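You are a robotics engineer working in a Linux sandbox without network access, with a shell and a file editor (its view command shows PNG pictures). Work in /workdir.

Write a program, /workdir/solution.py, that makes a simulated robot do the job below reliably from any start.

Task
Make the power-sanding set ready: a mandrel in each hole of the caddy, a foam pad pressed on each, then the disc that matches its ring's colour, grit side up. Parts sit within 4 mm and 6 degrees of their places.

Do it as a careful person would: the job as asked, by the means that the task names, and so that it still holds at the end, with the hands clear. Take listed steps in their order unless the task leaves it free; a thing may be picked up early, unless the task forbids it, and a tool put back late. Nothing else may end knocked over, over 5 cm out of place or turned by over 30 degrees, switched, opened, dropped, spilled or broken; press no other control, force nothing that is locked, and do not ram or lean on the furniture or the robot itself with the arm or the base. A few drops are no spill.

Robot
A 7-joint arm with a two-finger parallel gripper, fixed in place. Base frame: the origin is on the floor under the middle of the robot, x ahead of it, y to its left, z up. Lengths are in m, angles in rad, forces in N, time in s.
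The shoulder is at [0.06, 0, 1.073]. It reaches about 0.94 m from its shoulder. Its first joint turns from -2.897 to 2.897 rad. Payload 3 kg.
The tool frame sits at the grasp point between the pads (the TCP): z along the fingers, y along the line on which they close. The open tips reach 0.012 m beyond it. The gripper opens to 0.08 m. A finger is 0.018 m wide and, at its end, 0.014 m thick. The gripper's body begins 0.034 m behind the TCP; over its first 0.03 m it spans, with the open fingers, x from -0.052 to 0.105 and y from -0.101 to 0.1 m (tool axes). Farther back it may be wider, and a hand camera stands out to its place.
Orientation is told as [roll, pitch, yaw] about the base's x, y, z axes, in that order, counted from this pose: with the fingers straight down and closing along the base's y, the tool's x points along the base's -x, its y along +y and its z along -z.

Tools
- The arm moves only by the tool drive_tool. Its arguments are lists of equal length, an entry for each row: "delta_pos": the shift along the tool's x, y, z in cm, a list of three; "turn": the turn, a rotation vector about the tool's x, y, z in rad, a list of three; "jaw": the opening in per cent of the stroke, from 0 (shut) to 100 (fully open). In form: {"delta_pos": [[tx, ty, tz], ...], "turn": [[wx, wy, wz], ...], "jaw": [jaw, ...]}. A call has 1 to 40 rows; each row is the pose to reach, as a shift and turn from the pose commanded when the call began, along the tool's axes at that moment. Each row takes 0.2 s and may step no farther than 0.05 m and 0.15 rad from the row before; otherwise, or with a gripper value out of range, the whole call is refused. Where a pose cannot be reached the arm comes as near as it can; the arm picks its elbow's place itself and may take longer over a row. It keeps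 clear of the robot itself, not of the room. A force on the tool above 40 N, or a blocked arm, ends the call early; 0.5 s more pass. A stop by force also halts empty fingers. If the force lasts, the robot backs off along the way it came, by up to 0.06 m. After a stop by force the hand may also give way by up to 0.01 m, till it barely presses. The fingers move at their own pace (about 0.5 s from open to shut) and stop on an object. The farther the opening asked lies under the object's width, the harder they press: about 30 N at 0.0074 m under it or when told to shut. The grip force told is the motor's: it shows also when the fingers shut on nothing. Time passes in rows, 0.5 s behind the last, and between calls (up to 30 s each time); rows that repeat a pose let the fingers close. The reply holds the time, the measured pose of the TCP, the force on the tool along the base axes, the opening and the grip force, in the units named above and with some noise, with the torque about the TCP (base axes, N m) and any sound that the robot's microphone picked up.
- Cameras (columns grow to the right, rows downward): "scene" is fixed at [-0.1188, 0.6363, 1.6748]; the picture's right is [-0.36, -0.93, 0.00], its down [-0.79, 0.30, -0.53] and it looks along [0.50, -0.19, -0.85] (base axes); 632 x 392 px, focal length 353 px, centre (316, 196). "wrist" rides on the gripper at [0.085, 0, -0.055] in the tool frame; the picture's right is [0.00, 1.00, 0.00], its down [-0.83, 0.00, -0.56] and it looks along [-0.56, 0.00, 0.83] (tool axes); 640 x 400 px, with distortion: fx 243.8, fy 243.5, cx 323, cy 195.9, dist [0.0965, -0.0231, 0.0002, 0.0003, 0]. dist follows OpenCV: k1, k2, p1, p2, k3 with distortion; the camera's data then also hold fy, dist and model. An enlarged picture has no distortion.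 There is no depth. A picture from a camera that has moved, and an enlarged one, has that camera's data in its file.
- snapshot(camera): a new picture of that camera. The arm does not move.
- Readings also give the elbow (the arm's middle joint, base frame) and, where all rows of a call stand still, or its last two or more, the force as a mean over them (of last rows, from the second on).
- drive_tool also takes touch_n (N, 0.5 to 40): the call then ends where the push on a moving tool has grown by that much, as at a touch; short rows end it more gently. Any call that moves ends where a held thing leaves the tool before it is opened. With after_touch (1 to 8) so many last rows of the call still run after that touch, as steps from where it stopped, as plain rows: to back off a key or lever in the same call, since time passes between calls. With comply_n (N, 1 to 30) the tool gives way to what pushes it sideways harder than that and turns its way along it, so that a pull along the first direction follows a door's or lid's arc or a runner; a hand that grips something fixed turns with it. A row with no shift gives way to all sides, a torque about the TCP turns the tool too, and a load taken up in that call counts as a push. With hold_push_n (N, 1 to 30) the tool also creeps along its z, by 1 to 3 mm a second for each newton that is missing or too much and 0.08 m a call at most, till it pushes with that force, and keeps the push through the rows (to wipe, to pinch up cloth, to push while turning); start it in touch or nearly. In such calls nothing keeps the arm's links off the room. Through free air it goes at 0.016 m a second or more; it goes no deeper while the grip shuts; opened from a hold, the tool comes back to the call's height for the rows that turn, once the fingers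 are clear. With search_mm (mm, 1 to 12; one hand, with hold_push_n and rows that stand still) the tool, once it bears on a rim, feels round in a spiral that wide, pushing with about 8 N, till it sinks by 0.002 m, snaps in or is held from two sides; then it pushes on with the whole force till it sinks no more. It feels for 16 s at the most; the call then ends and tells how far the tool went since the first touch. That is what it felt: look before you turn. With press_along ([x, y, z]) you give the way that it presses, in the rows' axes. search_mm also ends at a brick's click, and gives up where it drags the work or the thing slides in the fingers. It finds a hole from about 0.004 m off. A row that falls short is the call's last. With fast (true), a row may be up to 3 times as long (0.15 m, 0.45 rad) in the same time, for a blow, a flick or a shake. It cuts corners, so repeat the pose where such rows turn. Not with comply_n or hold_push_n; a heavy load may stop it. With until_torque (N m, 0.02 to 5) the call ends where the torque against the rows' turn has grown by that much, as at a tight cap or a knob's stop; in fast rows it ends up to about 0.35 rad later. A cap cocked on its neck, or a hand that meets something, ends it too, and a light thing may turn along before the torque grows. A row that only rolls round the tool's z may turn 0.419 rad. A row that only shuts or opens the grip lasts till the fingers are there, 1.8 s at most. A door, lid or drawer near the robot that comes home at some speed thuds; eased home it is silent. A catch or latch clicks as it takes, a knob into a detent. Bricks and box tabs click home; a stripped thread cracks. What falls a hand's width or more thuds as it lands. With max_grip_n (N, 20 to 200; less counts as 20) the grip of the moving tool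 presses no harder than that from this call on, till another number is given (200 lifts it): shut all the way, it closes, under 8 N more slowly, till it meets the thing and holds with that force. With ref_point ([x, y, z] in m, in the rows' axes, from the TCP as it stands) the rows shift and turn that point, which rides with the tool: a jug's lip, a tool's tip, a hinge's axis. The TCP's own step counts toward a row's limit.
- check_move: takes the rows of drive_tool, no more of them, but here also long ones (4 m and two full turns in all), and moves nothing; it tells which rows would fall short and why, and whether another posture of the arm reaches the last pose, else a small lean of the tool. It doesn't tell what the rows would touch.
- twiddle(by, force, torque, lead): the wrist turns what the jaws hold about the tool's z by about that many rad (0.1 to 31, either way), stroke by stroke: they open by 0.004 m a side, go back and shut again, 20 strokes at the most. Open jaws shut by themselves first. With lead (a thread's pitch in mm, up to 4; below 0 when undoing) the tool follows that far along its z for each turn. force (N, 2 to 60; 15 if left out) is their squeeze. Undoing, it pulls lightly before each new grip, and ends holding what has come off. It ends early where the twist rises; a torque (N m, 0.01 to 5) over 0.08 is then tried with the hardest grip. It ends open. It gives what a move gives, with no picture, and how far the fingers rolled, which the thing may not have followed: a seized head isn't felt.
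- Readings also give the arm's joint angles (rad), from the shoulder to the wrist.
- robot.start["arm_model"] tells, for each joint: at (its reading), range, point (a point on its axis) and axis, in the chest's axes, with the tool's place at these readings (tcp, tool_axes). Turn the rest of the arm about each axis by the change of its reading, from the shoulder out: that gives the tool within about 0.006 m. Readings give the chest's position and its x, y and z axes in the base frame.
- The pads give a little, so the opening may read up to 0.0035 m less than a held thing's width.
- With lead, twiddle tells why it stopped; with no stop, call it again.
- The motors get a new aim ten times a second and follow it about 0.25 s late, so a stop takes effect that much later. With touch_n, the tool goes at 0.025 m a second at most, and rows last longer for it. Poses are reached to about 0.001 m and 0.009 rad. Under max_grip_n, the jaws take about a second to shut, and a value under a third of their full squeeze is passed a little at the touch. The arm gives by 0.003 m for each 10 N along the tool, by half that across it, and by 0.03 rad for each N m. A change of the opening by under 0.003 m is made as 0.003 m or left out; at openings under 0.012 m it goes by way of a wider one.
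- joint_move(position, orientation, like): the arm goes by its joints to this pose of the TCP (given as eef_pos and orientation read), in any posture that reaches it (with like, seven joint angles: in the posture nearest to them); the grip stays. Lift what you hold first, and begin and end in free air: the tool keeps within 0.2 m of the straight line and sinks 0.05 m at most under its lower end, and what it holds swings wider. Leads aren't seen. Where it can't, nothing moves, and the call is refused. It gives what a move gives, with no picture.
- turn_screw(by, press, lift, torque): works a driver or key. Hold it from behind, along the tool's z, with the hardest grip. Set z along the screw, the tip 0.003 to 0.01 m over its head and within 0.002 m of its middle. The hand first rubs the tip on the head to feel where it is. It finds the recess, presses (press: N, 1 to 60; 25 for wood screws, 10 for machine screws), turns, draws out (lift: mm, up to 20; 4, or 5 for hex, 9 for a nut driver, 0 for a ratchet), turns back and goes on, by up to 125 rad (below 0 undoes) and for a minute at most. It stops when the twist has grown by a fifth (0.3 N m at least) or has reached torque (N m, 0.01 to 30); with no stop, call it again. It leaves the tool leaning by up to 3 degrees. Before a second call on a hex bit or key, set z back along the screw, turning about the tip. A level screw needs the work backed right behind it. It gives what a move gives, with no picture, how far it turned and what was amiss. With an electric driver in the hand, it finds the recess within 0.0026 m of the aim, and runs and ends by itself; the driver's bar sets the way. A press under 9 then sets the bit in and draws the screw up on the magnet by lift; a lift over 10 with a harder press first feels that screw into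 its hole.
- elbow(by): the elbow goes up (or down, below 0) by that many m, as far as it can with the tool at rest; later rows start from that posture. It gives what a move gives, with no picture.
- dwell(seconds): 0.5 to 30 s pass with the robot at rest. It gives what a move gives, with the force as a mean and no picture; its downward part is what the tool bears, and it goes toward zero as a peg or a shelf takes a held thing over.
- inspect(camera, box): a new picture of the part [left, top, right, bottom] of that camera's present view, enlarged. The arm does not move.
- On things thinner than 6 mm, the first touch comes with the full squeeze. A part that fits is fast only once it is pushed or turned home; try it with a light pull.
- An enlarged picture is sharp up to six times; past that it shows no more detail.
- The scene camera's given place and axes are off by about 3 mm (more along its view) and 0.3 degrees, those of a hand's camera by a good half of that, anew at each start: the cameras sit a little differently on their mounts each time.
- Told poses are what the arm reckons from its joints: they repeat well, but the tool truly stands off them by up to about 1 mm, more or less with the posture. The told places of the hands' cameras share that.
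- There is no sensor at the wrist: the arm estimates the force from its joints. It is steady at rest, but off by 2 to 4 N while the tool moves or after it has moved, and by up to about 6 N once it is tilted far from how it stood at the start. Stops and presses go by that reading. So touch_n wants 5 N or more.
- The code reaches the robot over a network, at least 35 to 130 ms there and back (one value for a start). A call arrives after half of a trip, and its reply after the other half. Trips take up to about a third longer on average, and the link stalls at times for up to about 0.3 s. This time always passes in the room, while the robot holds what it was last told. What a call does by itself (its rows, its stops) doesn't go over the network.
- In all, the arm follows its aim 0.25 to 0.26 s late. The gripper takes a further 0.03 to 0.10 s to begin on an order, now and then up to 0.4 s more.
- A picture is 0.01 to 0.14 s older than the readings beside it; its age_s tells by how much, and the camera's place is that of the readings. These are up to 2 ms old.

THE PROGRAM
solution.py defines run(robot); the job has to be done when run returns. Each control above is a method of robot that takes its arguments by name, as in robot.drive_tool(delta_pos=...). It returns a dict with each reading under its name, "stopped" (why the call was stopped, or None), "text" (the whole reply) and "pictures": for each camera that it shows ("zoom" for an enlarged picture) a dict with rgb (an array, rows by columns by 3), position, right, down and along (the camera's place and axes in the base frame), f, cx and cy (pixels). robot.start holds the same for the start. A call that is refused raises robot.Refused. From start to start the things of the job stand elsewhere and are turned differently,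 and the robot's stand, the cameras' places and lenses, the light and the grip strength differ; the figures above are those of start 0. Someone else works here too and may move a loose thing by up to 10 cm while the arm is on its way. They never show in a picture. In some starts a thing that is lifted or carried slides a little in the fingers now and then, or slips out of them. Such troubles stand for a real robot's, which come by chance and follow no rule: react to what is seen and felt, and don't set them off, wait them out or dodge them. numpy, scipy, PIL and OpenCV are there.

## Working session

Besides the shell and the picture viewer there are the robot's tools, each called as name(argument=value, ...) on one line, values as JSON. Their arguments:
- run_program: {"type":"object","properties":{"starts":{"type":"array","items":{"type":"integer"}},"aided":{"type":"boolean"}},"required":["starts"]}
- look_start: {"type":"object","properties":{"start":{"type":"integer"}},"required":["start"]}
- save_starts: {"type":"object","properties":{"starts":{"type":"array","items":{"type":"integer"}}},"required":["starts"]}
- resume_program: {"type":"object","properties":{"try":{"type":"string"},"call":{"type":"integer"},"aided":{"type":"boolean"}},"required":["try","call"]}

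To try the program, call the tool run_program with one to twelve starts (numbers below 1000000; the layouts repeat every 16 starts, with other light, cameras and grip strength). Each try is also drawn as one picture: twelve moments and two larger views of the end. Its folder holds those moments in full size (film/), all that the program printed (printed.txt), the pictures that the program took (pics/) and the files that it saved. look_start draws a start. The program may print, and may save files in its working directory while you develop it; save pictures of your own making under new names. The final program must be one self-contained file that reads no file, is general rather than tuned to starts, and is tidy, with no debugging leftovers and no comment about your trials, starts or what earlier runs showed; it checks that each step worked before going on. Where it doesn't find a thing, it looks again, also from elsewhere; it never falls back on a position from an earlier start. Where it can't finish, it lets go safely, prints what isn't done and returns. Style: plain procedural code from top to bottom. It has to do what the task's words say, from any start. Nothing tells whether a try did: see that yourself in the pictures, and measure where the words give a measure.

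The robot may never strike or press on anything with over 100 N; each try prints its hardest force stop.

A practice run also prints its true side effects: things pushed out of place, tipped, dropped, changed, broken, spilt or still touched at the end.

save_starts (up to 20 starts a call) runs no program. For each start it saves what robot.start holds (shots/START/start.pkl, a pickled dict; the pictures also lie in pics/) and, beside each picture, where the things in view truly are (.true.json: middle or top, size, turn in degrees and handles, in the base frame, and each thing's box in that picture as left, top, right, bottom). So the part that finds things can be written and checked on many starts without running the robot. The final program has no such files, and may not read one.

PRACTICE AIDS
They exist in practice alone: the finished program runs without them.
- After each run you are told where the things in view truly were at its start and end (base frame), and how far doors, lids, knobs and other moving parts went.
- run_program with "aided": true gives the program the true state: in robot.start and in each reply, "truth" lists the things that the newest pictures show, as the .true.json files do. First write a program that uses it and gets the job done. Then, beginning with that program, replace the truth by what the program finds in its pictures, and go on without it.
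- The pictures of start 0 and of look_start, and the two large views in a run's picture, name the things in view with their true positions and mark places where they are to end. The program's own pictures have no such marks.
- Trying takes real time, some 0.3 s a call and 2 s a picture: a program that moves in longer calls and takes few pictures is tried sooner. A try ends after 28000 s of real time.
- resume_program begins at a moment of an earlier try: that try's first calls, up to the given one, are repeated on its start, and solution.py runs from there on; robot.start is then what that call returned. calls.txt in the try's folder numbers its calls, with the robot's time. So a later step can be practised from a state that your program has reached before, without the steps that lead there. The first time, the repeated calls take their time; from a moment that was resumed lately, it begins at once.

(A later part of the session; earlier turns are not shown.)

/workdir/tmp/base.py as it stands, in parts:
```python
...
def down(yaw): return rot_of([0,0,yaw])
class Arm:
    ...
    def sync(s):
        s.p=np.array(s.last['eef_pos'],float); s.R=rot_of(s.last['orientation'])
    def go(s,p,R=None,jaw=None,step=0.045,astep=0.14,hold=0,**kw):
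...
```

run_program(starts=[0], aided=true)

```text
start 0: the program ran to its end; ended at 7 s after 12 calls; force stops 0; side effects: none; picture: runs/003_start0/film.png
truly, at the start (base frame, m): mandrel caddy middle [0.469, 0.531, 0.758], turned -45.0 degrees; sanding mandrel middle [0.177, 0.798, 0.763], turned 35.0 degrees; foam pad middle [0.464, 0.302, 0.751], turned -124.0 degrees; abrasive disc middle [0.755, 0.391, 0.76], turned -45.0 degrees; sanding mandrel middle [0.307, 0.62, 0.772], turned -126.0 degrees; foam pad middle [0.594, 0.229, 0.755], turned -45.0 degrees; abrasive disc middle [0.643, 0.395, 0.76], turned -45.0 degrees; sanding mandrel middle [0.1, 0.711, 0.763], turned -108.0 degrees; foam pad middle [0.652, 0.171, 0.755], turned -45.0 degrees; abrasive disc middle [0.813, 0.333, 0.76], turned -45.0 degrees; sanding mandrel middle [0.258, 0.49, 0.763], turned -148.0 degrees; foam pad middle [0.534, 0.266, 0.755], turned 130.0 degrees; abrasive disc middle [0.759, 0.279, 0.76], turned -45.0 degrees; sanding mandrel middle [0.269, 0.784, 0.772], turned -50.0 degrees; foam pad middle [0.648, 0.283, 0.755], turned -45.0 degrees; abrasive disc middle [0.701, 0.337, 0.76], turned -45.0 degrees
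truly, at the end (base frame, m): mandrel caddy middle [0.469, 0.531, 0.758], turned -45.0 degrees; sanding mandrel middle [0.177, 0.798, 0.763], turned 35.0 degrees; foam pad middle [0.464, 0.302, 0.751], turned -124.0 degrees; abrasive disc middle [0.755, 0.391, 0.76], turned -45.0 degrees; sanding mandrel middle [0.307, 0.62, 0.772], turned -126.0 degrees; foam pad middle [0.594, 0.229, 0.755], turned -45.0 degrees; abrasive disc middle [0.643, 0.395, 0.76], turned -45.0 degrees; sanding mandrel middle [0.1, 0.711, 0.763], turned -108.0 degrees; foam pad middle [0.652, 0.171, 0.755], turned -45.0 degrees; abrasive disc middle [0.813, 0.333, 0.76], turned -45.0 degrees; sanding mandrel middle [0.258, 0.49, 0.763], turned -148.0 degrees; foam pad middle [0.534, 0.266, 0.755], turned 130.0 degrees; abrasive disc middle [0.759, 0.279, 0.76], turned -45.0 degrees; sanding mandrel middle [0.269, 0.784, 0.772], turned -50.0 degrees; foam pad middle [0.648, 0.283, 0.755], turned -45.0 degrees; abrasive disc middle [0.701, 0.337, 0.76], turned -45.0 degrees
.761]}, {'name': 'abrasive disc', 'centre': [0.759, 0.279, 0.76], 'size': [0.052, 0.052, 0.005], 'yaw': -45.0, 'tilt': 0, 'foot_top_z': [0.758, 0.763]}, {'name': 'sanding mandrel', 'centre': [0.269, 0.784, 0.772], 'size': [0.05, 0.05, 0.047], 'yaw': -50.0, 'tilt': 0, 'foot_top_z': [0.749, 0.796]}, {'name': 'foam pad', 'centre': [0.648, 0.283, 0.755], 'size': [0.05, 0.05, 0.012], 'yaw': -45.0, 'tilt': 0, 'foot_top_z': [0.749, 0.761]}, {'name': 'abrasive disc', 'centre': [0.701, 0.337, 0.76], 'size': [0.052, 0.052, 0.005], 'yaw': -45.0, 'tilt': 0, 'foot_top_z': [0.758, 0.763]}]
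2.18 times; it has an f, cx and cy of its own
{'position': array([-0.1188,  0.6363,  1.6748]), 'right': array([-0.3598, -0.933 ,  0.    ]), 'down': array([-0.7886,  0.3041, -0.5344]), 'along': array([ 0.4986, -0.1923, -0.8452]), 'f': 768.9, 'cx': 568.6, 'cy': 339.7, 'age_s': 0.088} (392, 632, 3)
clock: 2.9
eef_pos: [0.1491, 0.6603, 0.9204]
orientation: [0.001, 0.0, 0.785]
force: [1.5, 0.2, 1.3]
torque: [-0.06, 0.21, 0.09]
gripper_width: 0.0799
gripper_force: 0.0
joint angles: [0.869, 0.632, 0.661, 1.719, -0.461, 0.953, 0.927]
elbow: [0.1751, 0.216, 1.2901]
joints allow a turn about the tool's z of: [1.396, -4.887]
chest position: [-0.0, -0.0001, 1.073]
chest axes: [[1.0, 0.0, 0.0], [0.0, 1.0, 0.0], [0.0, 0.0, 1.0]] dict_keys(['stopped', 'text', 'clock', 'eef_pos', 'orientation', 'force', 'torque', 'gripper_width', 'gripper_force', 'joint angles', 'elbow', "joints allow a turn about the tool's z of", 'chest position', 'chest axes', 'truth', 'pictures']) dict_keys([])
taken
clock: 5.2
eef_pos: [0.4494, 0.4999, 0.9207]
orientation: [0.005, 0.002, 0.785]
force: [-0.2, -1.3, -0.8]
torque: [0.11, -0.02, 0.1]
gripper_width: 0.0799
gripper_force: 0.1
joint angles: [0.374, 0.506, 0.586, 1.871, -0.353, 0.871, 0.346]
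elbow: [0.242, 0.1202, 1.316]
joints allow a turn about the tool's z of: [1.92, -4.363]
chest position: [-0.0001, -0.0001, 1.073]
chest axes: [[1.0, -0.0001, 0.0001], [0.0001, 1.0, 0.0], [-0.0001, 0.0, 1.0]]
clock: 7.3
eef_pos: [0.6197, 0.2804, 0.9002]
orientation: [0.005, 0.0, 0.785]
force: [-0.1, 0.9, 1.1]
torque: [-0.19, 0.05, 0.08]
gripper_width: 0.0799
gripper_force: 0.1
joint angles: [-0.014, 0.503, 0.513, 1.911, -0.325, 0.812, -0.113]
elbow: [0.2761, 0.037, 1.3152]
joints allow a turn about the tool's z of: [2.443, -3.84]
chest position: [-0.0, -0.0001, 1.073]
chest axes: [[1.0, -0.0001, 0.0], [0.0001, 1.0, 0.0], [0.0, 0.0, 1.0]]
3.23 times; it has an f, cx and cy of its own
```

```bash
cd /workdir; ls runs/003_start0 runs/003_start0/pics; head -c 1500 runs/003_start0/printed.txt; echo; cat runs/003_start0/calls.txt; cd runs/003_start0/pics; python3 -c "
import cv2,glob,numpy as np
fs=sorted(glob.glob('*.png'))[2:]
ims=[cv2.resize(cv2.imread(f),(640,400)) for f in fs]
print(fs)
while len(ims)%3: ims.append(ims[0]*0)
cv2.imwrite('/workdir/tmp/a.png',np.vstack([np.hstack(ims[i:i+3]) for i in range(0,len(ims),3)]))"
```

```text
runs/003_start0:
calls.txt
film
film.png
pics
printed.txt
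solution.py

runs/003_start0/pics:
000_scene.json
000_scene.png
000_wrist.json
000_wrist.png
001_zoom.json
001_zoom.png
002_zoom.json
002_zoom.png
003_zoom.json
003_zoom.png
005_wrist.json
005_wrist.png
006_zoom.json
006_zoom.png
009_wrist.json
009_wrist.png
011_wrist.json
011_wrist.png
012_zoom.json
012_zoom.png
013_zoom.json
013_zoom.png
['Refused', '_answer', '_n', 'start']
[{'name': 'mandrel caddy', 'centre': [0.469, 0.531, 0.758], 'size': [0.25, 0.19, 0.036], 'yaw': -45.0, 'tilt': 0, 'foot_top_z': [0.74, 0.776]}, {'name': 'sanding mandrel', 'centre': [0.177, 0.798, 0.763], 'size': [0.05, 0.05, 0.047], 'yaw': 35.0, 'tilt': 0, 'foot_top_z': [0.74, 0.787]}, {'name': 'foam pad', 'centre': [0.464, 0.302, 0.751], 'size': [0.05, 0.05, 0.012], 'yaw': -124.0, 'tilt': 12, 'foot_top_z': [0.739, 0.763]}, {'name': 'abrasive disc', 'centre': [0.755, 0.391, 0.76], 'size': [0.052, 0.052, 0.005], 'yaw': -45.0, 'tilt': 0, 'foot_top_z': [0.758, 0.763]}, {'name': 'sanding mandrel', 'centre': [0.307, 0.62, 0.772], 'size': [0.05, 0.05, 0.047], 'yaw': -126.0, 'tilt': 0, 'foot_top_z': [0.749, 0.796]}, {'name': 'foam pad', 'centre': [0.594, 0.229, 0.755], 'size': [0.05, 0.05, 0.012], 'yaw': -45.0, 'tilt': 0, 'foot_top_z': [0.749, 0.761]}, {'name': 'abrasive disc', 'centre': [0.643, 0.395, 0.76], 'size': [0.052, 0.052, 0.005], 'yaw': -45.0, 'tilt': 0, 'foot_top_z': [0.758, 0.763]}, {'name': 'sanding mandrel', 'centre': [0.1, 0.711, 0.763], 'size': [0.05, 0.05, 0.047], 'yaw': -108.0, 'tilt': 0, 'foot_top_z': [0.74, 0.787]}, {'name': 'foam pad', 'centre': [0.652, 0.171, 0.755], 'size': [0.05, 0.05, 0.012], 'yaw': -45.0, 'tilt': 0, 'foot_top_z': [0.749, 0.761]}, {'name': 'abrasive disc', 'centre': [0.813, 0.333, 0.76], 'size': [0.052, 0.052, 0.005], 'yaw': -45.0, 'tilt': 0, 'foot_top_z': [0.758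, 0.763]}, {'name': 'sanding mandrel', 'c
1 0.1 s inspect
2 0.1 s inspect
3 0.2 s inspect
4 2.9 s drive_tool
5 3.0 s snapshot
6 3.1 s inspect
7 5.2 s drive_tool
8 5.3 s snapshot
9 7.3 s drive_tool
10 7.3 s snapshot
11 7.4 s inspect
12 7.5 s inspect
['001_zoom.png', '002_zoom.png', '003_zoom.png', '005_wrist.png', '006_zoom.png', '009_wrist.png', '011_wrist.png', '012_zoom.png', '013_zoom.png']
```

View /workdir/tmp/a.png

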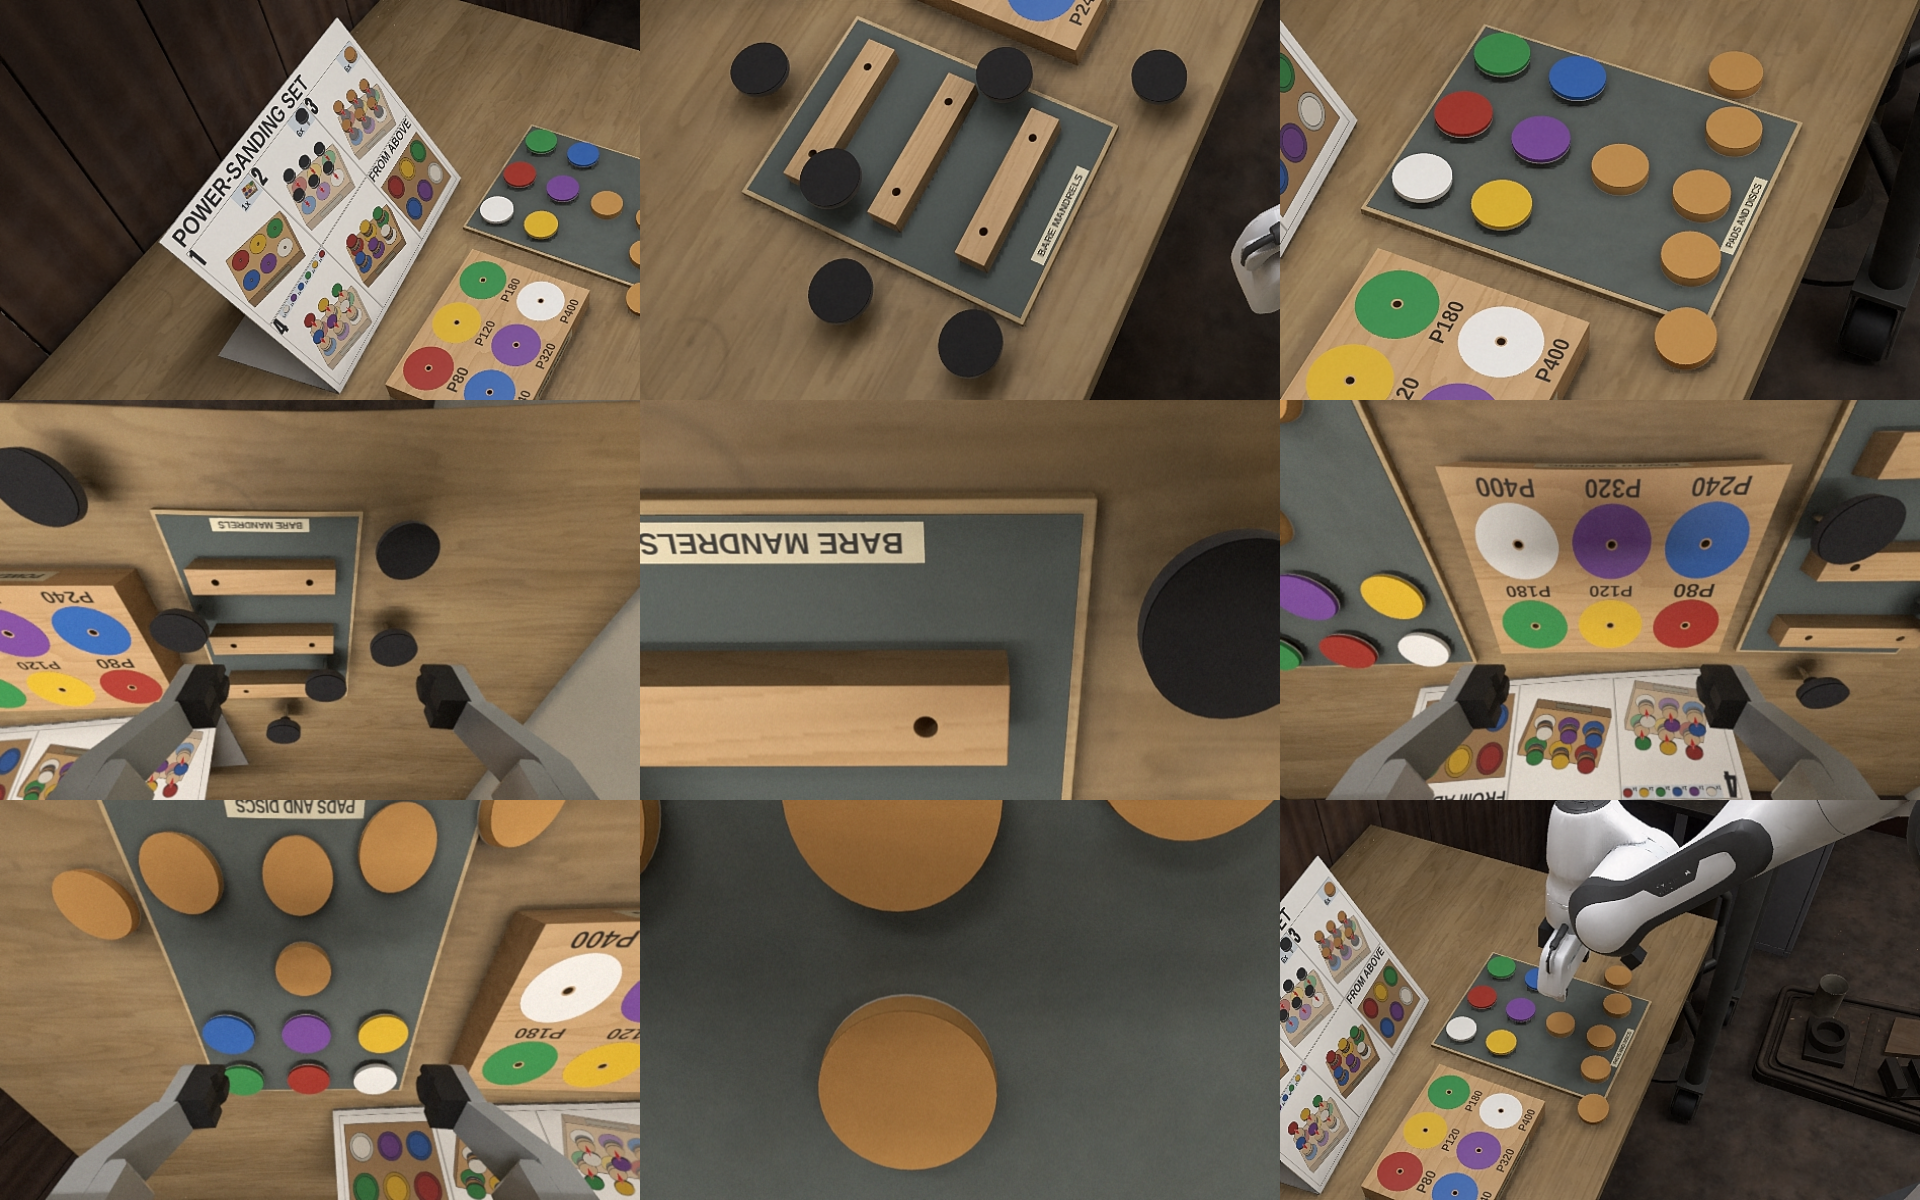

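```bash
cd /workdir; cat tmp/base.py > solution.py; cat >> solution.py <<'E'
def zoom_at(robot,cam,P,size,pic):
    d=np.array(P)-pic['position']; z=d@pic['along']
    x=d@pic['right']/z; y=d@pic['down']/z
    if 'dist' in pic:
        r2=x*x+y*y; k=1+pic['dist'][0]*r2+pic['dist'][1]*r2*r2; x*=k;y*=k
    u=pic['cx']+pic['f']*x; v=pic['cy']+pic['f']*y
    w=size*pic['f']/z/2; h=w*0.62
    return robot.inspect(camera=cam,box=[int(u-w),int(v-h),int(u+w),int(v+h)])
def run(robot):
    a=Arm(robot)
    robot.inspect(camera='scene',box=[330,5,520,130])
    robot.inspect(camera='scene',box=[330,85,520,210])
    pic=robot.start['pictures']['scene']
    zoom_at(robot,'scene',[0.367,0.348,0.757],0.17,pic)
    zoom_at(robot,'scene',[0.506,0.677,0.763],0.17,pic)
    zoom_at(robot,'scene',[0.766,0.131,0.76],0.25,pic)
    zoom_at(robot,'scene',[0.732,-0.088,0.753],0.17,pic)
    # side view of lying mandrel
    yaw=np.radians(45)
    e=np.array([np.cos(yaw),np.sin(yaw),0])
    r=a.go(np.array([0.367,0.348,0.86]),down(yaw))
    pic=robot.snapshot(camera='wrist')['pictures']['wrist']
    zoom_at(robot,'wrist',[0.367,0.348,0.757],0.12,pic)
    R=down(yaw)@Rot.from_rotvec([0,-0.6,0]).as_matrix()
    print(R)
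    r=a.go(np.array([0.272,0.401,0.85])-0.1*e,R)
    pic=robot.snapshot(camera='wrist')['pictures']['wrist']
    zoom_at(robot,'wrist',[0.272,0.401,0.772],0.12,pic)
    r=a.go(np.array([0.272,0.401,0.92])-0.1*e,R)
    r=a.go(np.array([0.709,0.189,0.92])-0.08*e,R)
    r=a.go(np.array([0.709,0.189,0.82])-0.08*e,R)
    pic=robot.snapshot(camera='wrist')['pictures']['wrist']
    zoom_at(robot,'wrist',[0.709,0.189,0.76],0.12,pic)
    zoom_at(robot,'wrist',[0.766,0.131,0.76],0.12,pic)
E
```

```text
(no output)
```

run_program(starts=[8], aided=true)

```text
start 8: the program ran to its end; ended at 12 s after 18 calls; force stops 1, the hardest at 40 N; side effects: sm pad4 is still touched; picture: runs/004_start8/film.png
truly, at the start (base frame, m): mandrel caddy middle [0.546, 0.291, 0.758], turned -126.0 degrees; sanding mandrel middle [0.272, 0.401, 0.772], turned 2.0 degrees; foam pad middle [0.553, 0.075, 0.755], turned 133.0 degrees; abrasive disc middle [0.82, 0.185, 0.76], turned -45.0 degrees; sanding mandrel middle [0.124, 0.474, 0.763], turned -140.0 degrees; foam pad middle [0.63, 0.018, 0.755], turned -92.0 degrees; abrasive disc middle [0.709, 0.189, 0.76], turned -45.0 degrees; sanding mandrel middle [0.225, 0.551, 0.763], turned 73.0 degrees; foam pad middle [0.732, -0.088, 0.753], turned -48.0 degrees; abrasive disc middle [0.878, 0.126, 0.76], turned -45.0 degrees; sanding mandrel middle [0.367, 0.348, 0.757], turned -150.0 degrees; foam pad middle [0.655, 0.136, 0.755], turned -45.0 degrees; abrasive disc middle [0.824, 0.073, 0.76], turned -45.0 degrees; foam pad middle [0.713, 0.077, 0.755], turned -45.0 degrees; abrasive disc middle [0.766, 0.131, 0.76], turned -45.0 degrees; sanding mandrel middle [0.506, 0.677, 0.763], turned -79.0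 degrees
truly, at the end (base frame, m): mandrel caddy middle [0.546, 0.291, 0.758], turned -126.0 degrees; foam pad middle [0.553, 0.075, 0.755], turned 133.0 degrees; abrasive disc middle [0.82, 0.185, 0.76], turned -45.0 degrees; foam pad middle [0.63, 0.018, 0.755], turned -92.0 degrees; abrasive disc middle [0.709, 0.189, 0.76], turned -45.0 degrees; foam pad middle [0.732, -0.088, 0.753], turned -48.0 degrees; abrasive disc middle [0.878, 0.126, 0.76], turned -45.0 degrees; sanding mandrel middle [0.367, 0.348, 0.757], turned -150.0 degrees; foam pad middle [0.655, 0.136, 0.755], turned -45.0 degrees; abrasive disc middle [0.824, 0.073, 0.76], turned -45.0 degrees; sanding mandrel middle [0.347, 0.664, 0.763], turned 136.0 degrees; foam pad middle [0.712, 0.077, 0.755], turned -45.0 degrees; abrasive disc middle [0.766, 0.131, 0.76], turned -45.0 degrees; sanding mandrel middle [0.506, 0.677, 0.763], turned -79.0 degrees; foam pad middle [0.771, -0.024, 0.755], turned 70.0 degrees; abrasive disc middle [0.763, 0.243, 0.76], turned -45.0 degrees
[[-0.58360041 -0.70710678  0.39926252]
 [-0.58360041  0.70710678  0.39926252]
 [-0.56464247  0.         -0.82533561]]
stopped stopped in row 3: the force on the tool passed its limit at 40 N (the readings are from after the stop); the commanded pose is now the measured one
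```

```bash
cd /workdir; cat > tmp/mo.py <<'E'
import cv2,glob,numpy as np,sys,os
# usage: mo.py rundir first last [cols]
d=sys.argv[1]
if not os.path.isdir(d): d=sorted(glob.glob(f'/workdir/runs/{d}*'))[-1]
fs=sorted(glob.glob(d+'/pics/*.png'))
fs=fs[int(sys.argv[2]):int(sys.argv[3])]
c=int(sys.argv[4]) if len(sys.argv)>4 else 3
w=1920//c; h=w*400//640
ims=[]
for f in fs:
    im=cv2.resize(cv2.imread(f),(w,h),interpolation=cv2.INTER_AREA); cv2.putText(im,os.path.basename(f)[:-4],(3,15),0,0.5,(0,255,255),1); ims.append(im)
while len(ims)%c: ims.append(ims[0]*0)
cv2.imwrite('/workdir/tmp/a.png',np.vstack([np.hstack(ims[i:i+c]) for i in range(0,len(ims),c)]))
print(d,len(fs))
E
python3 tmp/mo.py 004 2 20
```

```text
/workdir/runs/004_start8 13
```

View /workdir/tmp/a.png

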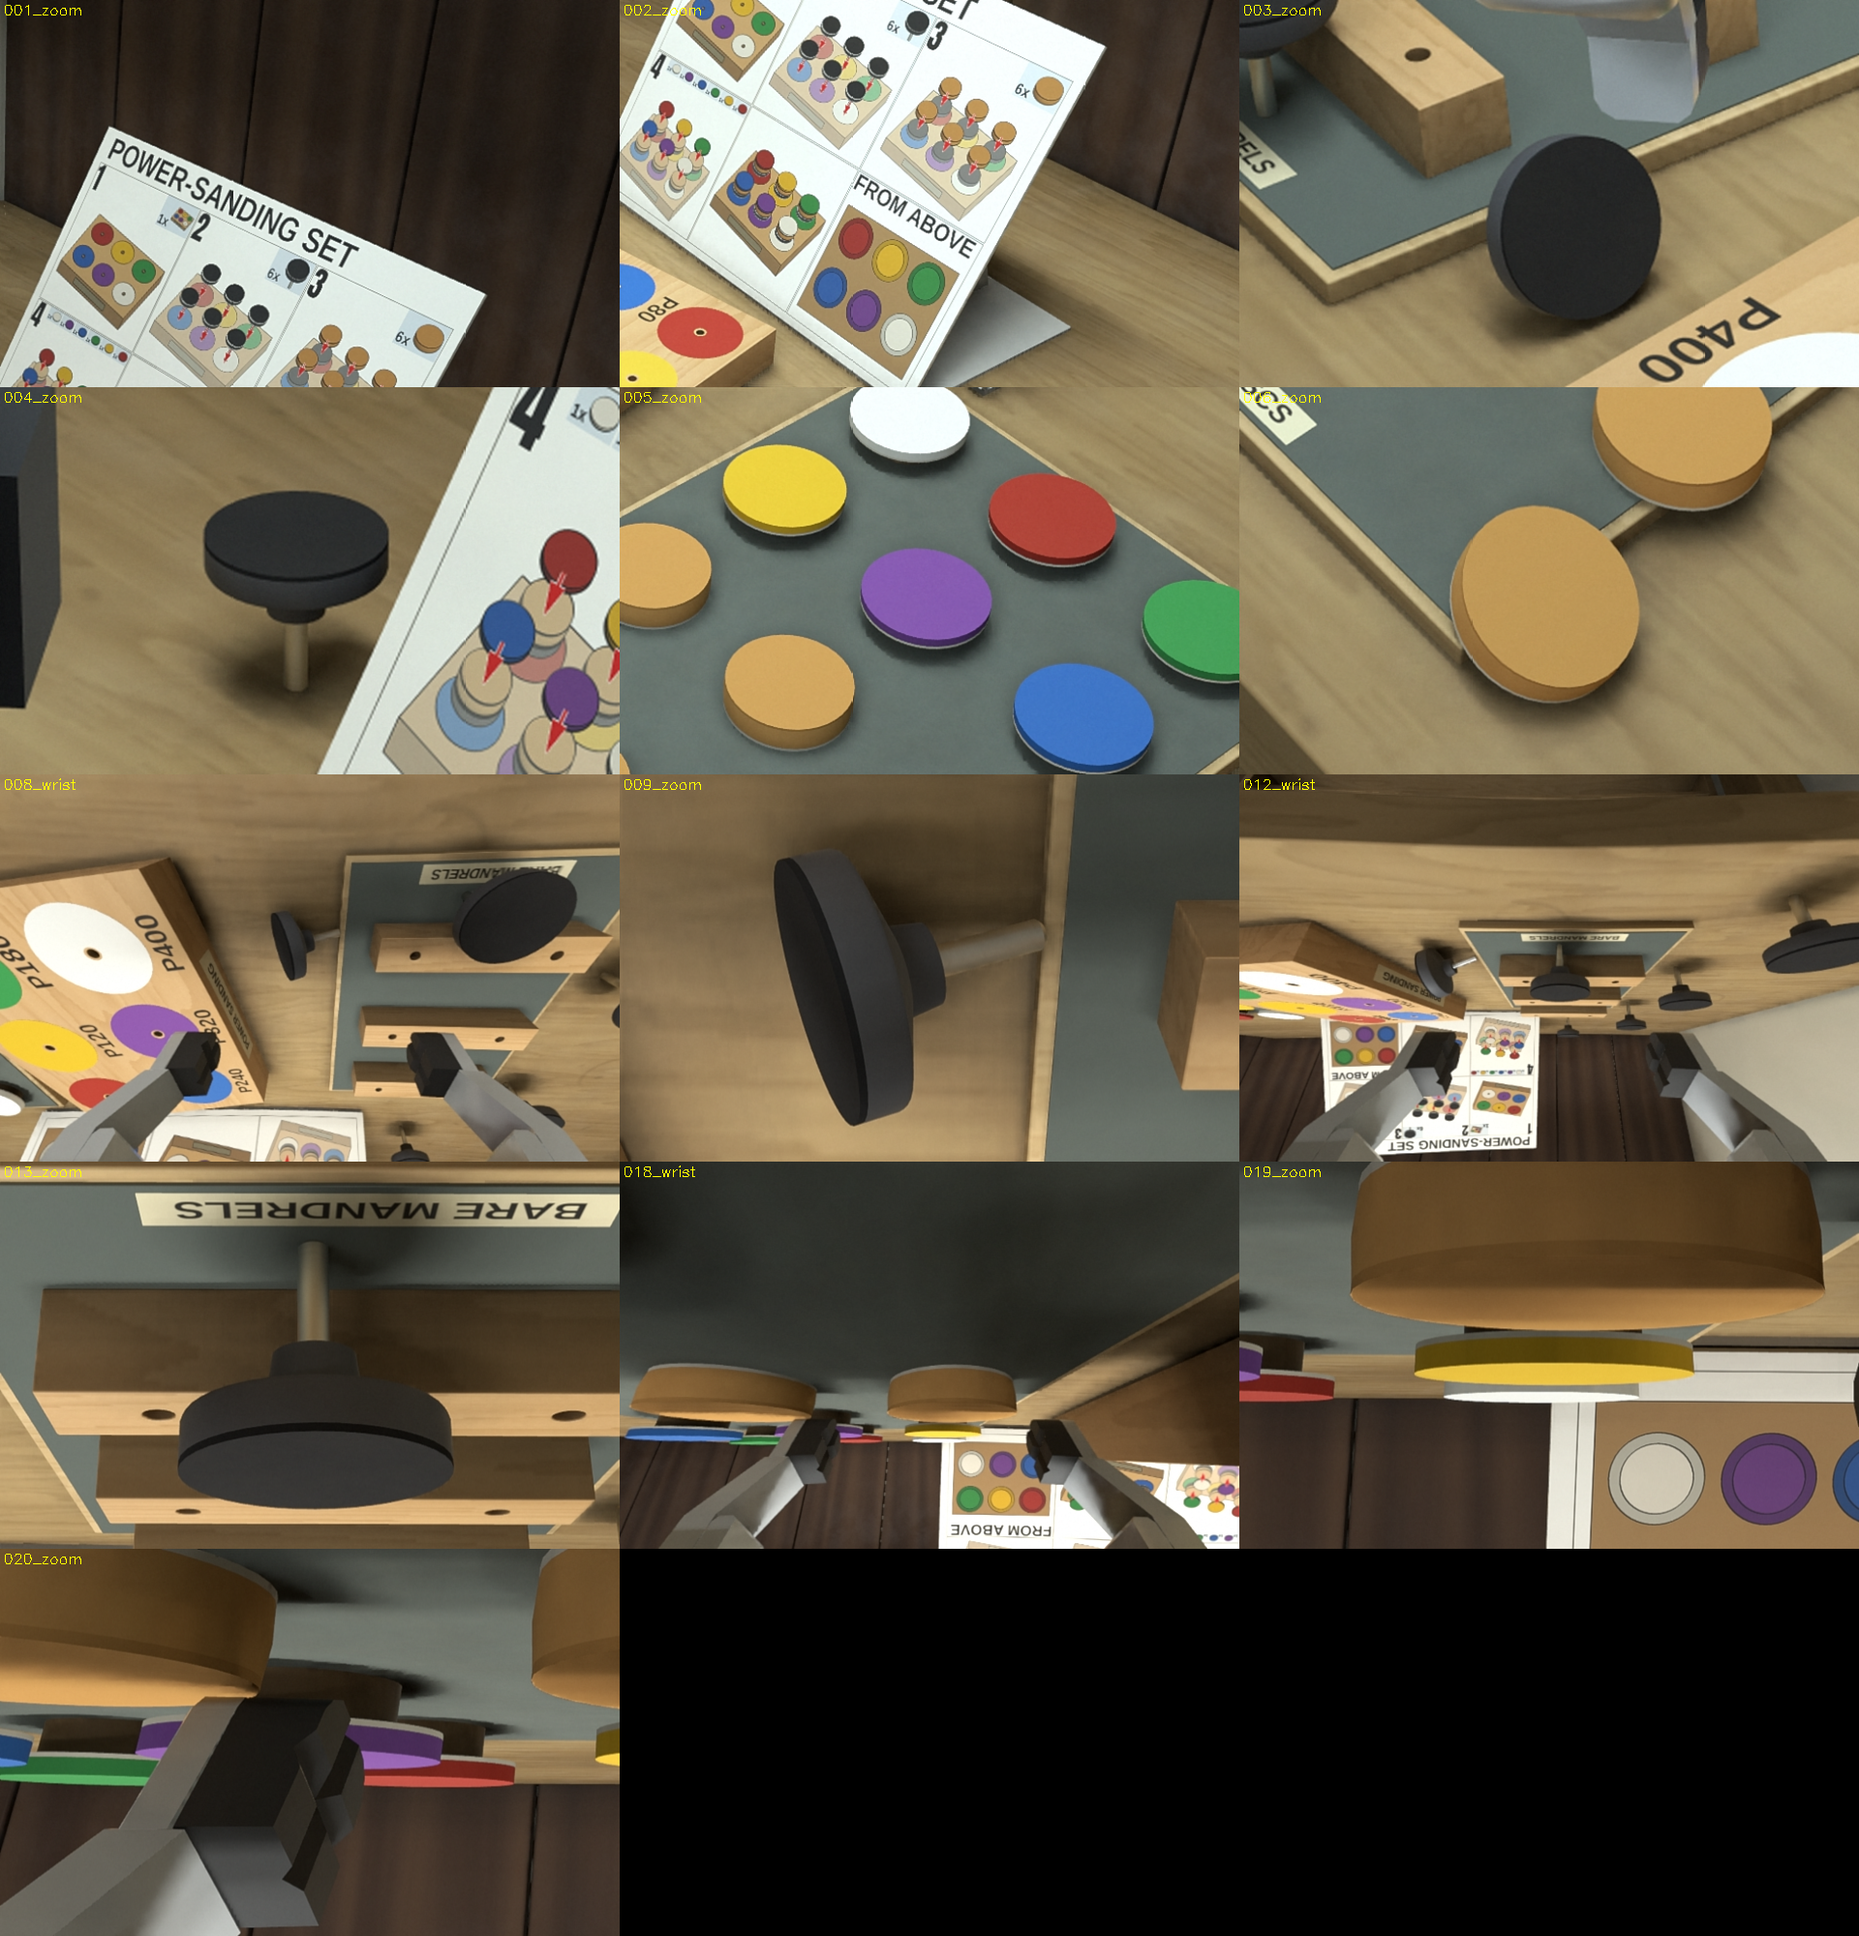

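```bash
cd /workdir; cat > tmp/geo.py <<'E'
import numpy as np, cv2, json, glob
def load(f):
    p=json.load(open(f[:-4]+'.json'))
    for k in ('position','right','down','along','dist'):
        if k in p: p[k]=np.array(p[k],float)
    p['rgb']=cv2.cvtColor(cv2.imread(f),cv2.COLOR_BGR2RGB)
    return p
def project(pic,P):
    d=np.asarray(P)-pic['position']; z=d@pic['along']
    x=d@pic['right']/z; y=d@pic['down']/z
    if 'dist' in pic:
        k1,k2,p1,p2,k3=pic['dist']; r2=x*x+y*y; k=1+k1*r2+k2*r2*r2
        x,y=x*k+2*p1*x*y+p2*(r2+2*x*x),y*k+p1*(r2+2*y*y)+2*p2*x*y
    return np.stack([pic['cx']+pic['f']*x,pic['cy']+pic.get('fy',pic['f'])*y],-1)
def ortho(pic,c,yaw,z,w,h,res):
    u,v=np.meshgrid((np.arange(w)-w/2)*res,-(np.arange(h)-h/2)*res)
    P=np.stack([c[0]+u*np.cos(yaw)-v*np.sin(yaw),c[1]+u*np.sin(yaw)+v*np.cos(yaw),0*u+z],-1)
    m=project(pic,P).astype(np.float32)
    return cv2.remap(pic['rgb'],m[...,0],m[...,1],cv2.INTER_CUBIC)
E
cd tmp; python3 -c "
from geo import *
p=load('/workdir/runs/003_start0/pics/009_wrist.png')
o=ortho(p,[0.469,0.531],np.radians(-45),0.776,1200,960,0.00025)
for i in range(0,1200,40): cv2.line(o,(i,0),(i,8),(0,0,255))
cv2.imwrite('a.png',o[...,::-1])
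g=cv2.GaussianBlur(o.max(2).astype(np.float32),(0,0),6)
for u in (280,600,920):
  for v in (270,630):
    s=g[v-70:v+70,u-70:u+70]; i=np.unravel_index(s.argmin(),s.shape); print((u-70+i[1]-600)*.25,-(v-70+i[0]-480)*.25)
"; cat /workdir/runs/003_start0/pics/006_zoom.json
```

```text
-78.5 51.5
-78.5 -40.0
1.0 51.75
1.0 -39.75
80.5 52.0
80.25 -39.5
{"position": [0.0889, 0.5997, 0.9745], "right": [-0.7067, 0.7075, 0.0005], "down": [0.585, 0.5841, 0.5626], "along": [0.3977, 0.3979, -0.8267], "f": 787.0, "cx": 329.3, "cy": 367.3, "age_s": 0.108}
```

View /workdir/tmp/a.png

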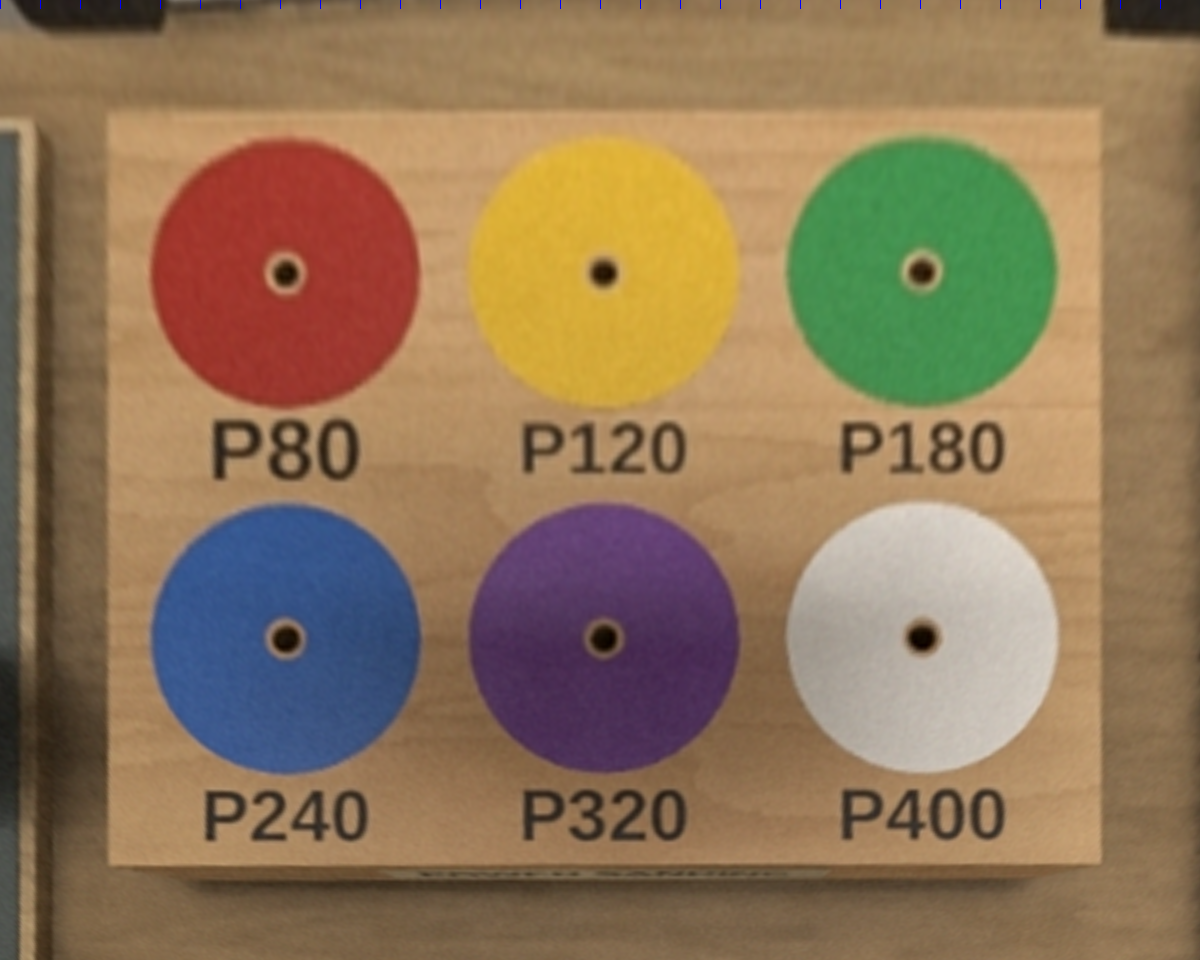

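```bash
cd /workdir; cat >> tmp/base.py <<'E'
def zoom_at(robot,cam,P,size,pic):
    d=np.array(P)-pic['position']; z=d@pic['along']
    x=d@pic['right']/z; y=d@pic['down']/z
    if 'dist' in pic:
        r2=x*x+y*y; k=1+pic['dist'][0]*r2+pic['dist'][1]*r2*r2; x*=k;y*=k
    u=pic['cx']+pic['f']*x; v=pic['cy']+pic['f']*y
    w=size*pic['f']/z/2; h=w*0.62
    return robot.inspect(camera=cam,box=[int(u-w),int(v-h),int(u+w),int(v+h)])
def show(tag,r):
    print(tag,r['clock'],r['eef_pos'],r['orientation'],'F',r['force'],'T',r['torque'],'w',r['gripper_width'],r['gripper_force'],'|',r['stopped'],{k:r[k] for k in r if k not in ('stopped','text','clock','eef_pos','orientation','force','torque','gripper_width','gripper_force','joint angles','elbow',"joints allow a turn about the tool's z of",'chest position','chest axes','truth','pictures')})
def near(r,p,d=0.04):
    for t in r['truth']:
        if np.linalg.norm(np.array(t['centre'])[:2]-np.array(p)[:2])<d: print('    ',t['name'],t['centre'],t['tilt'],t['foot_top_z'])
def look(robot,P,size=0.14):
    r=robot.snapshot(camera='wrist'); near(r,P)
    zoom_at(robot,'wrist',P,size,r['pictures']['wrist'])
E
cat tmp/base.py > solution.py; cat >> solution.py <<'E'
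def run(robot):
    a=Arm(robot)
    Z=np.array([0,0,1.])
    c=np.array([0.469,0.531,0.776]); y=np.radians(-45); ex=np.array([np.cos(y),np.sin(y),0]); ey=np.cross(Z,ex)
    H=c-0.08*ex-0.038*ey
    R=down(np.radians(45))
    m=np.array([0.258,0.49,0.787])
    show('hover',a.go(m+0.07*Z,R,jaw=85)); look(robot,m)
    show('down',a.go(m+0.001*Z,step=0.02))
    show('close',a.go(a.p,jaw=50,hold=3)); look(robot,m)
    show('lift',a.go(m+0.09*Z)); look(robot,a.p+[0,0,-0.01])
    show('over',a.go(H+0.075*Z)); look(robot,H+0.01*Z)
    show('over',a.go(H+0.052*Z)); look(robot,H+0.01*Z,0.08)
    show('in',a.go(H+0.010*Z,touch_n=6)); look(robot,H+0.01*Z)
    r=a.go(a.p,hold=4,hold_push_n=15,search_mm=4); print(r['text']); a.sync(); look(robot,H+0.01*Z)
    for i in range(4): show('pull',a.go(a.p+0.002*Z,hold=2))
    show('in',a.go(H+0.010*Z,touch_n=20))
    show('open',a.go(a.p,jaw=80,hold=2))
    show('up',a.go(H+0.09*Z)); look(robot,H+0.02*Z)
    zoom_at(robot,'scene',H,0.2,robot.start['pictures']['scene'])
    p=np.array([0.648,0.283,0.761])
    show('hover',a.go(p+0.11*Z)); look(robot,p)
    show('down',a.go(p+0.003*Z,step=0.02))
    show('close',a.go(a.p,jaw=50,hold=3)); look(robot,p)
    show('lift',a.go(p+0.11*Z)); look(robot,a.p+[0,0,-0.01])
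    show('over',a.go(H+0.095*Z)); look(robot,H+0.02*Z)
    show('over',a.go(H+0.045*Z))
    show('in',a.go(H+0.010*Z,touch_n=6)); look(robot,H+0.02*Z)
    for i in range(4): show('push',a.go(a.p-0.001*Z,hold=2))
    for i in range(6): show('pull',a.go(a.p+0.002*Z,hold=2))
    look(robot,H+0.02*Z)
    show('in',a.go(H+0.010*Z,touch_n=15))
    show('open',a.go(a.p,jaw=80,hold=2))
    show('up',a.go(H+0.10*Z)); look(robot,H+0.03*Z)
    p=np.array([0.759,0.279,0.763])
    show('hover',a.go(p+0.11*Z)); look(robot,p)
    show('down',a.go(p+0.005*Z,step=0.02))
    show('close',a.go(a.p,jaw=55,hold=3)); look(robot,p)
    show('lift',a.go(p+0.12*Z)); look(robot,a.p+[0,0,-0.01])
    show('over',a.go(H+0.105*Z)); look(robot,H+0.03*Z)
    show('over',a.go(H+0.055*Z))
    show('in',a.go(H+0.020*Z,touch_n=6)); look(robot,H+0.03*Z)
    for i in range(4): show('push',a.go(a.p-0.001*Z,hold=2))
    for i in range(6): show('pull',a.go(a.p+0.002*Z,hold=2))
    look(robot,H+0.03*Z)
    show('in',a.go(H+0.010*Z,touch_n=15))
    show('open',a.go(a.p,jaw=80,hold=2))
    show('up',a.go(H+0.10*Z)); look(robot,H+0.03*Z)
E
```

```text
(no output)
```

run_program(starts=[0], aided=true)

```text
start 0: the program crashed; ended at 5 s after 7 calls; force stops 0; side effects: sm mandrel3 is still touched; picture: runs/005_start0/film.png
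truly, at the start (base frame, m): mandrel caddy middle [0.469, 0.531, 0.758], turned -45.0 degrees; sanding mandrel middle [0.177, 0.798, 0.763], turned 35.0 degrees; foam pad middle [0.464, 0.302, 0.751], turned -124.0 degrees; abrasive disc middle [0.755, 0.391, 0.76], turned -45.0 degrees; sanding mandrel middle [0.307, 0.62, 0.772], turned -126.0 degrees; foam pad middle [0.594, 0.229, 0.755], turned -45.0 degrees; abrasive disc middle [0.643, 0.395, 0.76], turned -45.0 degrees; sanding mandrel middle [0.1, 0.711, 0.763], turned -108.0 degrees; foam pad middle [0.652, 0.171, 0.755], turned -45.0 degrees; abrasive disc middle [0.813, 0.333, 0.76], turned -45.0 degrees; sanding mandrel middle [0.258, 0.49, 0.763], turned -148.0 degrees; foam pad middle [0.534, 0.266, 0.755], turned 130.0 degrees; abrasive disc middle [0.759, 0.279, 0.76], turned -45.0 degrees; sanding mandrel middle [0.269, 0.784, 0.772], turned -50.0 degrees; foam pad middle [0.648, 0.283, 0.755], turned -45.0 degrees; abrasive disc middle [0.701, 0.337, 0.76], turned -45.0 degrees
truly, at the end (base frame, m): mandrel caddy middle [0.469, 0.531, 0.758], turned -45.0 degrees; sanding mandrel middle [0.177, 0.798, 0.763], turned 35.0 degrees; foam pad middle [0.464, 0.302, 0.751], turned -124.0 degrees; abrasive disc middle [0.755, 0.391, 0.76], turned -45.0 degrees; sanding mandrel middle [0.307, 0.62, 0.772], turned -126.0 degrees; foam pad middle [0.594, 0.229, 0.755], turned -45.0 degrees; abrasive disc middle [0.643, 0.395, 0.76], turned -45.0 degrees; sanding mandrel middle [0.1, 0.711, 0.763], turned -108.0 degrees; foam pad middle [0.652, 0.171, 0.755], turned -45.0 degrees; abrasive disc middle [0.813, 0.333, 0.76], turned -45.0 degrees; sanding mandrel middle [0.258, 0.491, 0.764], turned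 -149.0 degrees; foam pad middle [0.534, 0.266, 0.755], turned 130.0 degrees; abrasive disc middle [0.759, 0.279, 0.76], turned -45.0 degrees; sanding mandrel middle [0.269, 0.784, 0.772], turned -50.0 degrees; foam pad middle [0.648, 0.283, 0.755], turned -45.0 degrees; abrasive disc middle [0.701, 0.337, 0.76], turned -45.0 degrees
hover 2.2 [0.2585, 0.4898, 0.8564] [0.0, 0.0, 0.792] F [2.3, 0.6, 1.4] T [-0.13, 0.14, 0.03] w 0.068 0.0 | None {}
     sanding mandrel [0.258, 0.49, 0.763] 0 [0.74, 0.787]
down 3.7 [0.2582, 0.4907, 0.788] [0.0, -0.004, 0.787] F [0.0, -0.4, 1.9] T [0.01, 0.0, 0.15] w 0.068 0.1 | None {}
close 5.2 [0.2578, 0.49, 0.7882] [-0.002, -0.004, 0.787] F [0.2, -0.3, 1.8] T [-0.17, -0.08, 0.16] w 0.0418 5.4 | None {'mean force': [0.15, -0.37, 1.79]}
     sanding mandrel [0.258, 0.491, 0.764] 1 [0.739, 0.788]
Traceback (most recent call last):
  File "solution.py", line 50, in run
    show('close',a.go(a.p,jaw=50,hold=3)); look(robot,m)
                                           ~~~~^^^^^^^^^
  File "solution.py", line 40, in look
    zoom_at(robot,'wrist',P,size,r['pictures']['wrist'])
    ~~~~~~~^^^^^^^^^^^^^^^^^^^^^^^^^^^^^^^^^^^^^^^^^^^^^
  File "solution.py", line 32, in zoom_at
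    return robot.inspect(camera=cam,box=[int(u-w),int(v-h),int(u+w),int(v+h)])
           ~~~~~~~~~~~~~^^^^^^^^^^^^^^^^^^^^^^^^^^^^^^^^^^^^^^^^^^^^^^^^^^^^^^
Refused: 412 is not a number from 0 to 400
```

```bash
cd /workdir; cat runs/005*/printed.txt
```

```text
hover 2.2 [0.2585, 0.4898, 0.8564] [0.0, 0.0, 0.792] F [2.3, 0.6, 1.4] T [-0.13, 0.14, 0.03] w 0.068 0.0 | None {}
     sanding mandrel [0.258, 0.49, 0.763] 0 [0.74, 0.787]
down 3.7 [0.2582, 0.4907, 0.788] [0.0, -0.004, 0.787] F [0.0, -0.4, 1.9] T [0.01, 0.0, 0.15] w 0.068 0.1 | None {}
close 5.2 [0.2578, 0.49, 0.7882] [-0.002, -0.004, 0.787] F [0.2, -0.3, 1.8] T [-0.17, -0.08, 0.16] w 0.0418 5.4 | None {'mean force': [0.15, -0.37, 1.79]}
     sanding mandrel [0.258, 0.491, 0.764] 1 [0.739, 0.788]
Traceback (most recent call last):
  File "solution.py", line 50, in run
    show('close',a.go(a.p,jaw=50,hold=3)); look(robot,m)
                                           ~~~~^^^^^^^^^
  File "solution.py", line 40, in look
    zoom_at(robot,'wrist',P,size,r['pictures']['wrist'])
    ~~~~~~~^^^^^^^^^^^^^^^^^^^^^^^^^^^^^^^^^^^^^^^^^^^^^
  File "solution.py", line 32, in zoom_at
    return robot.inspect(camera=cam,box=[int(u-w),int(v-h),int(u+w),int(v+h)])
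           ~~~~~~~~~~~~~^^^^^^^^^^^^^^^^^^^^^^^^^^^^^^^^^^^^^^^^^^^^^^^^^^^^^^
Refused: 412 is not a number from 0 to 400
```

```bash
cd /workdir; python3 tmp/mo.py 005 2 20 2; ls runs/005*/film
```

```text
/workdir/runs/005_start0 3
00_0s.png
01_0s.png
02_0s.png
03_5s.png
04_5s.png
05_5s.png
06_5s.png
07_5s.png
08_5s.png
09_5s.png
10_5s.png
11_5s.png
```

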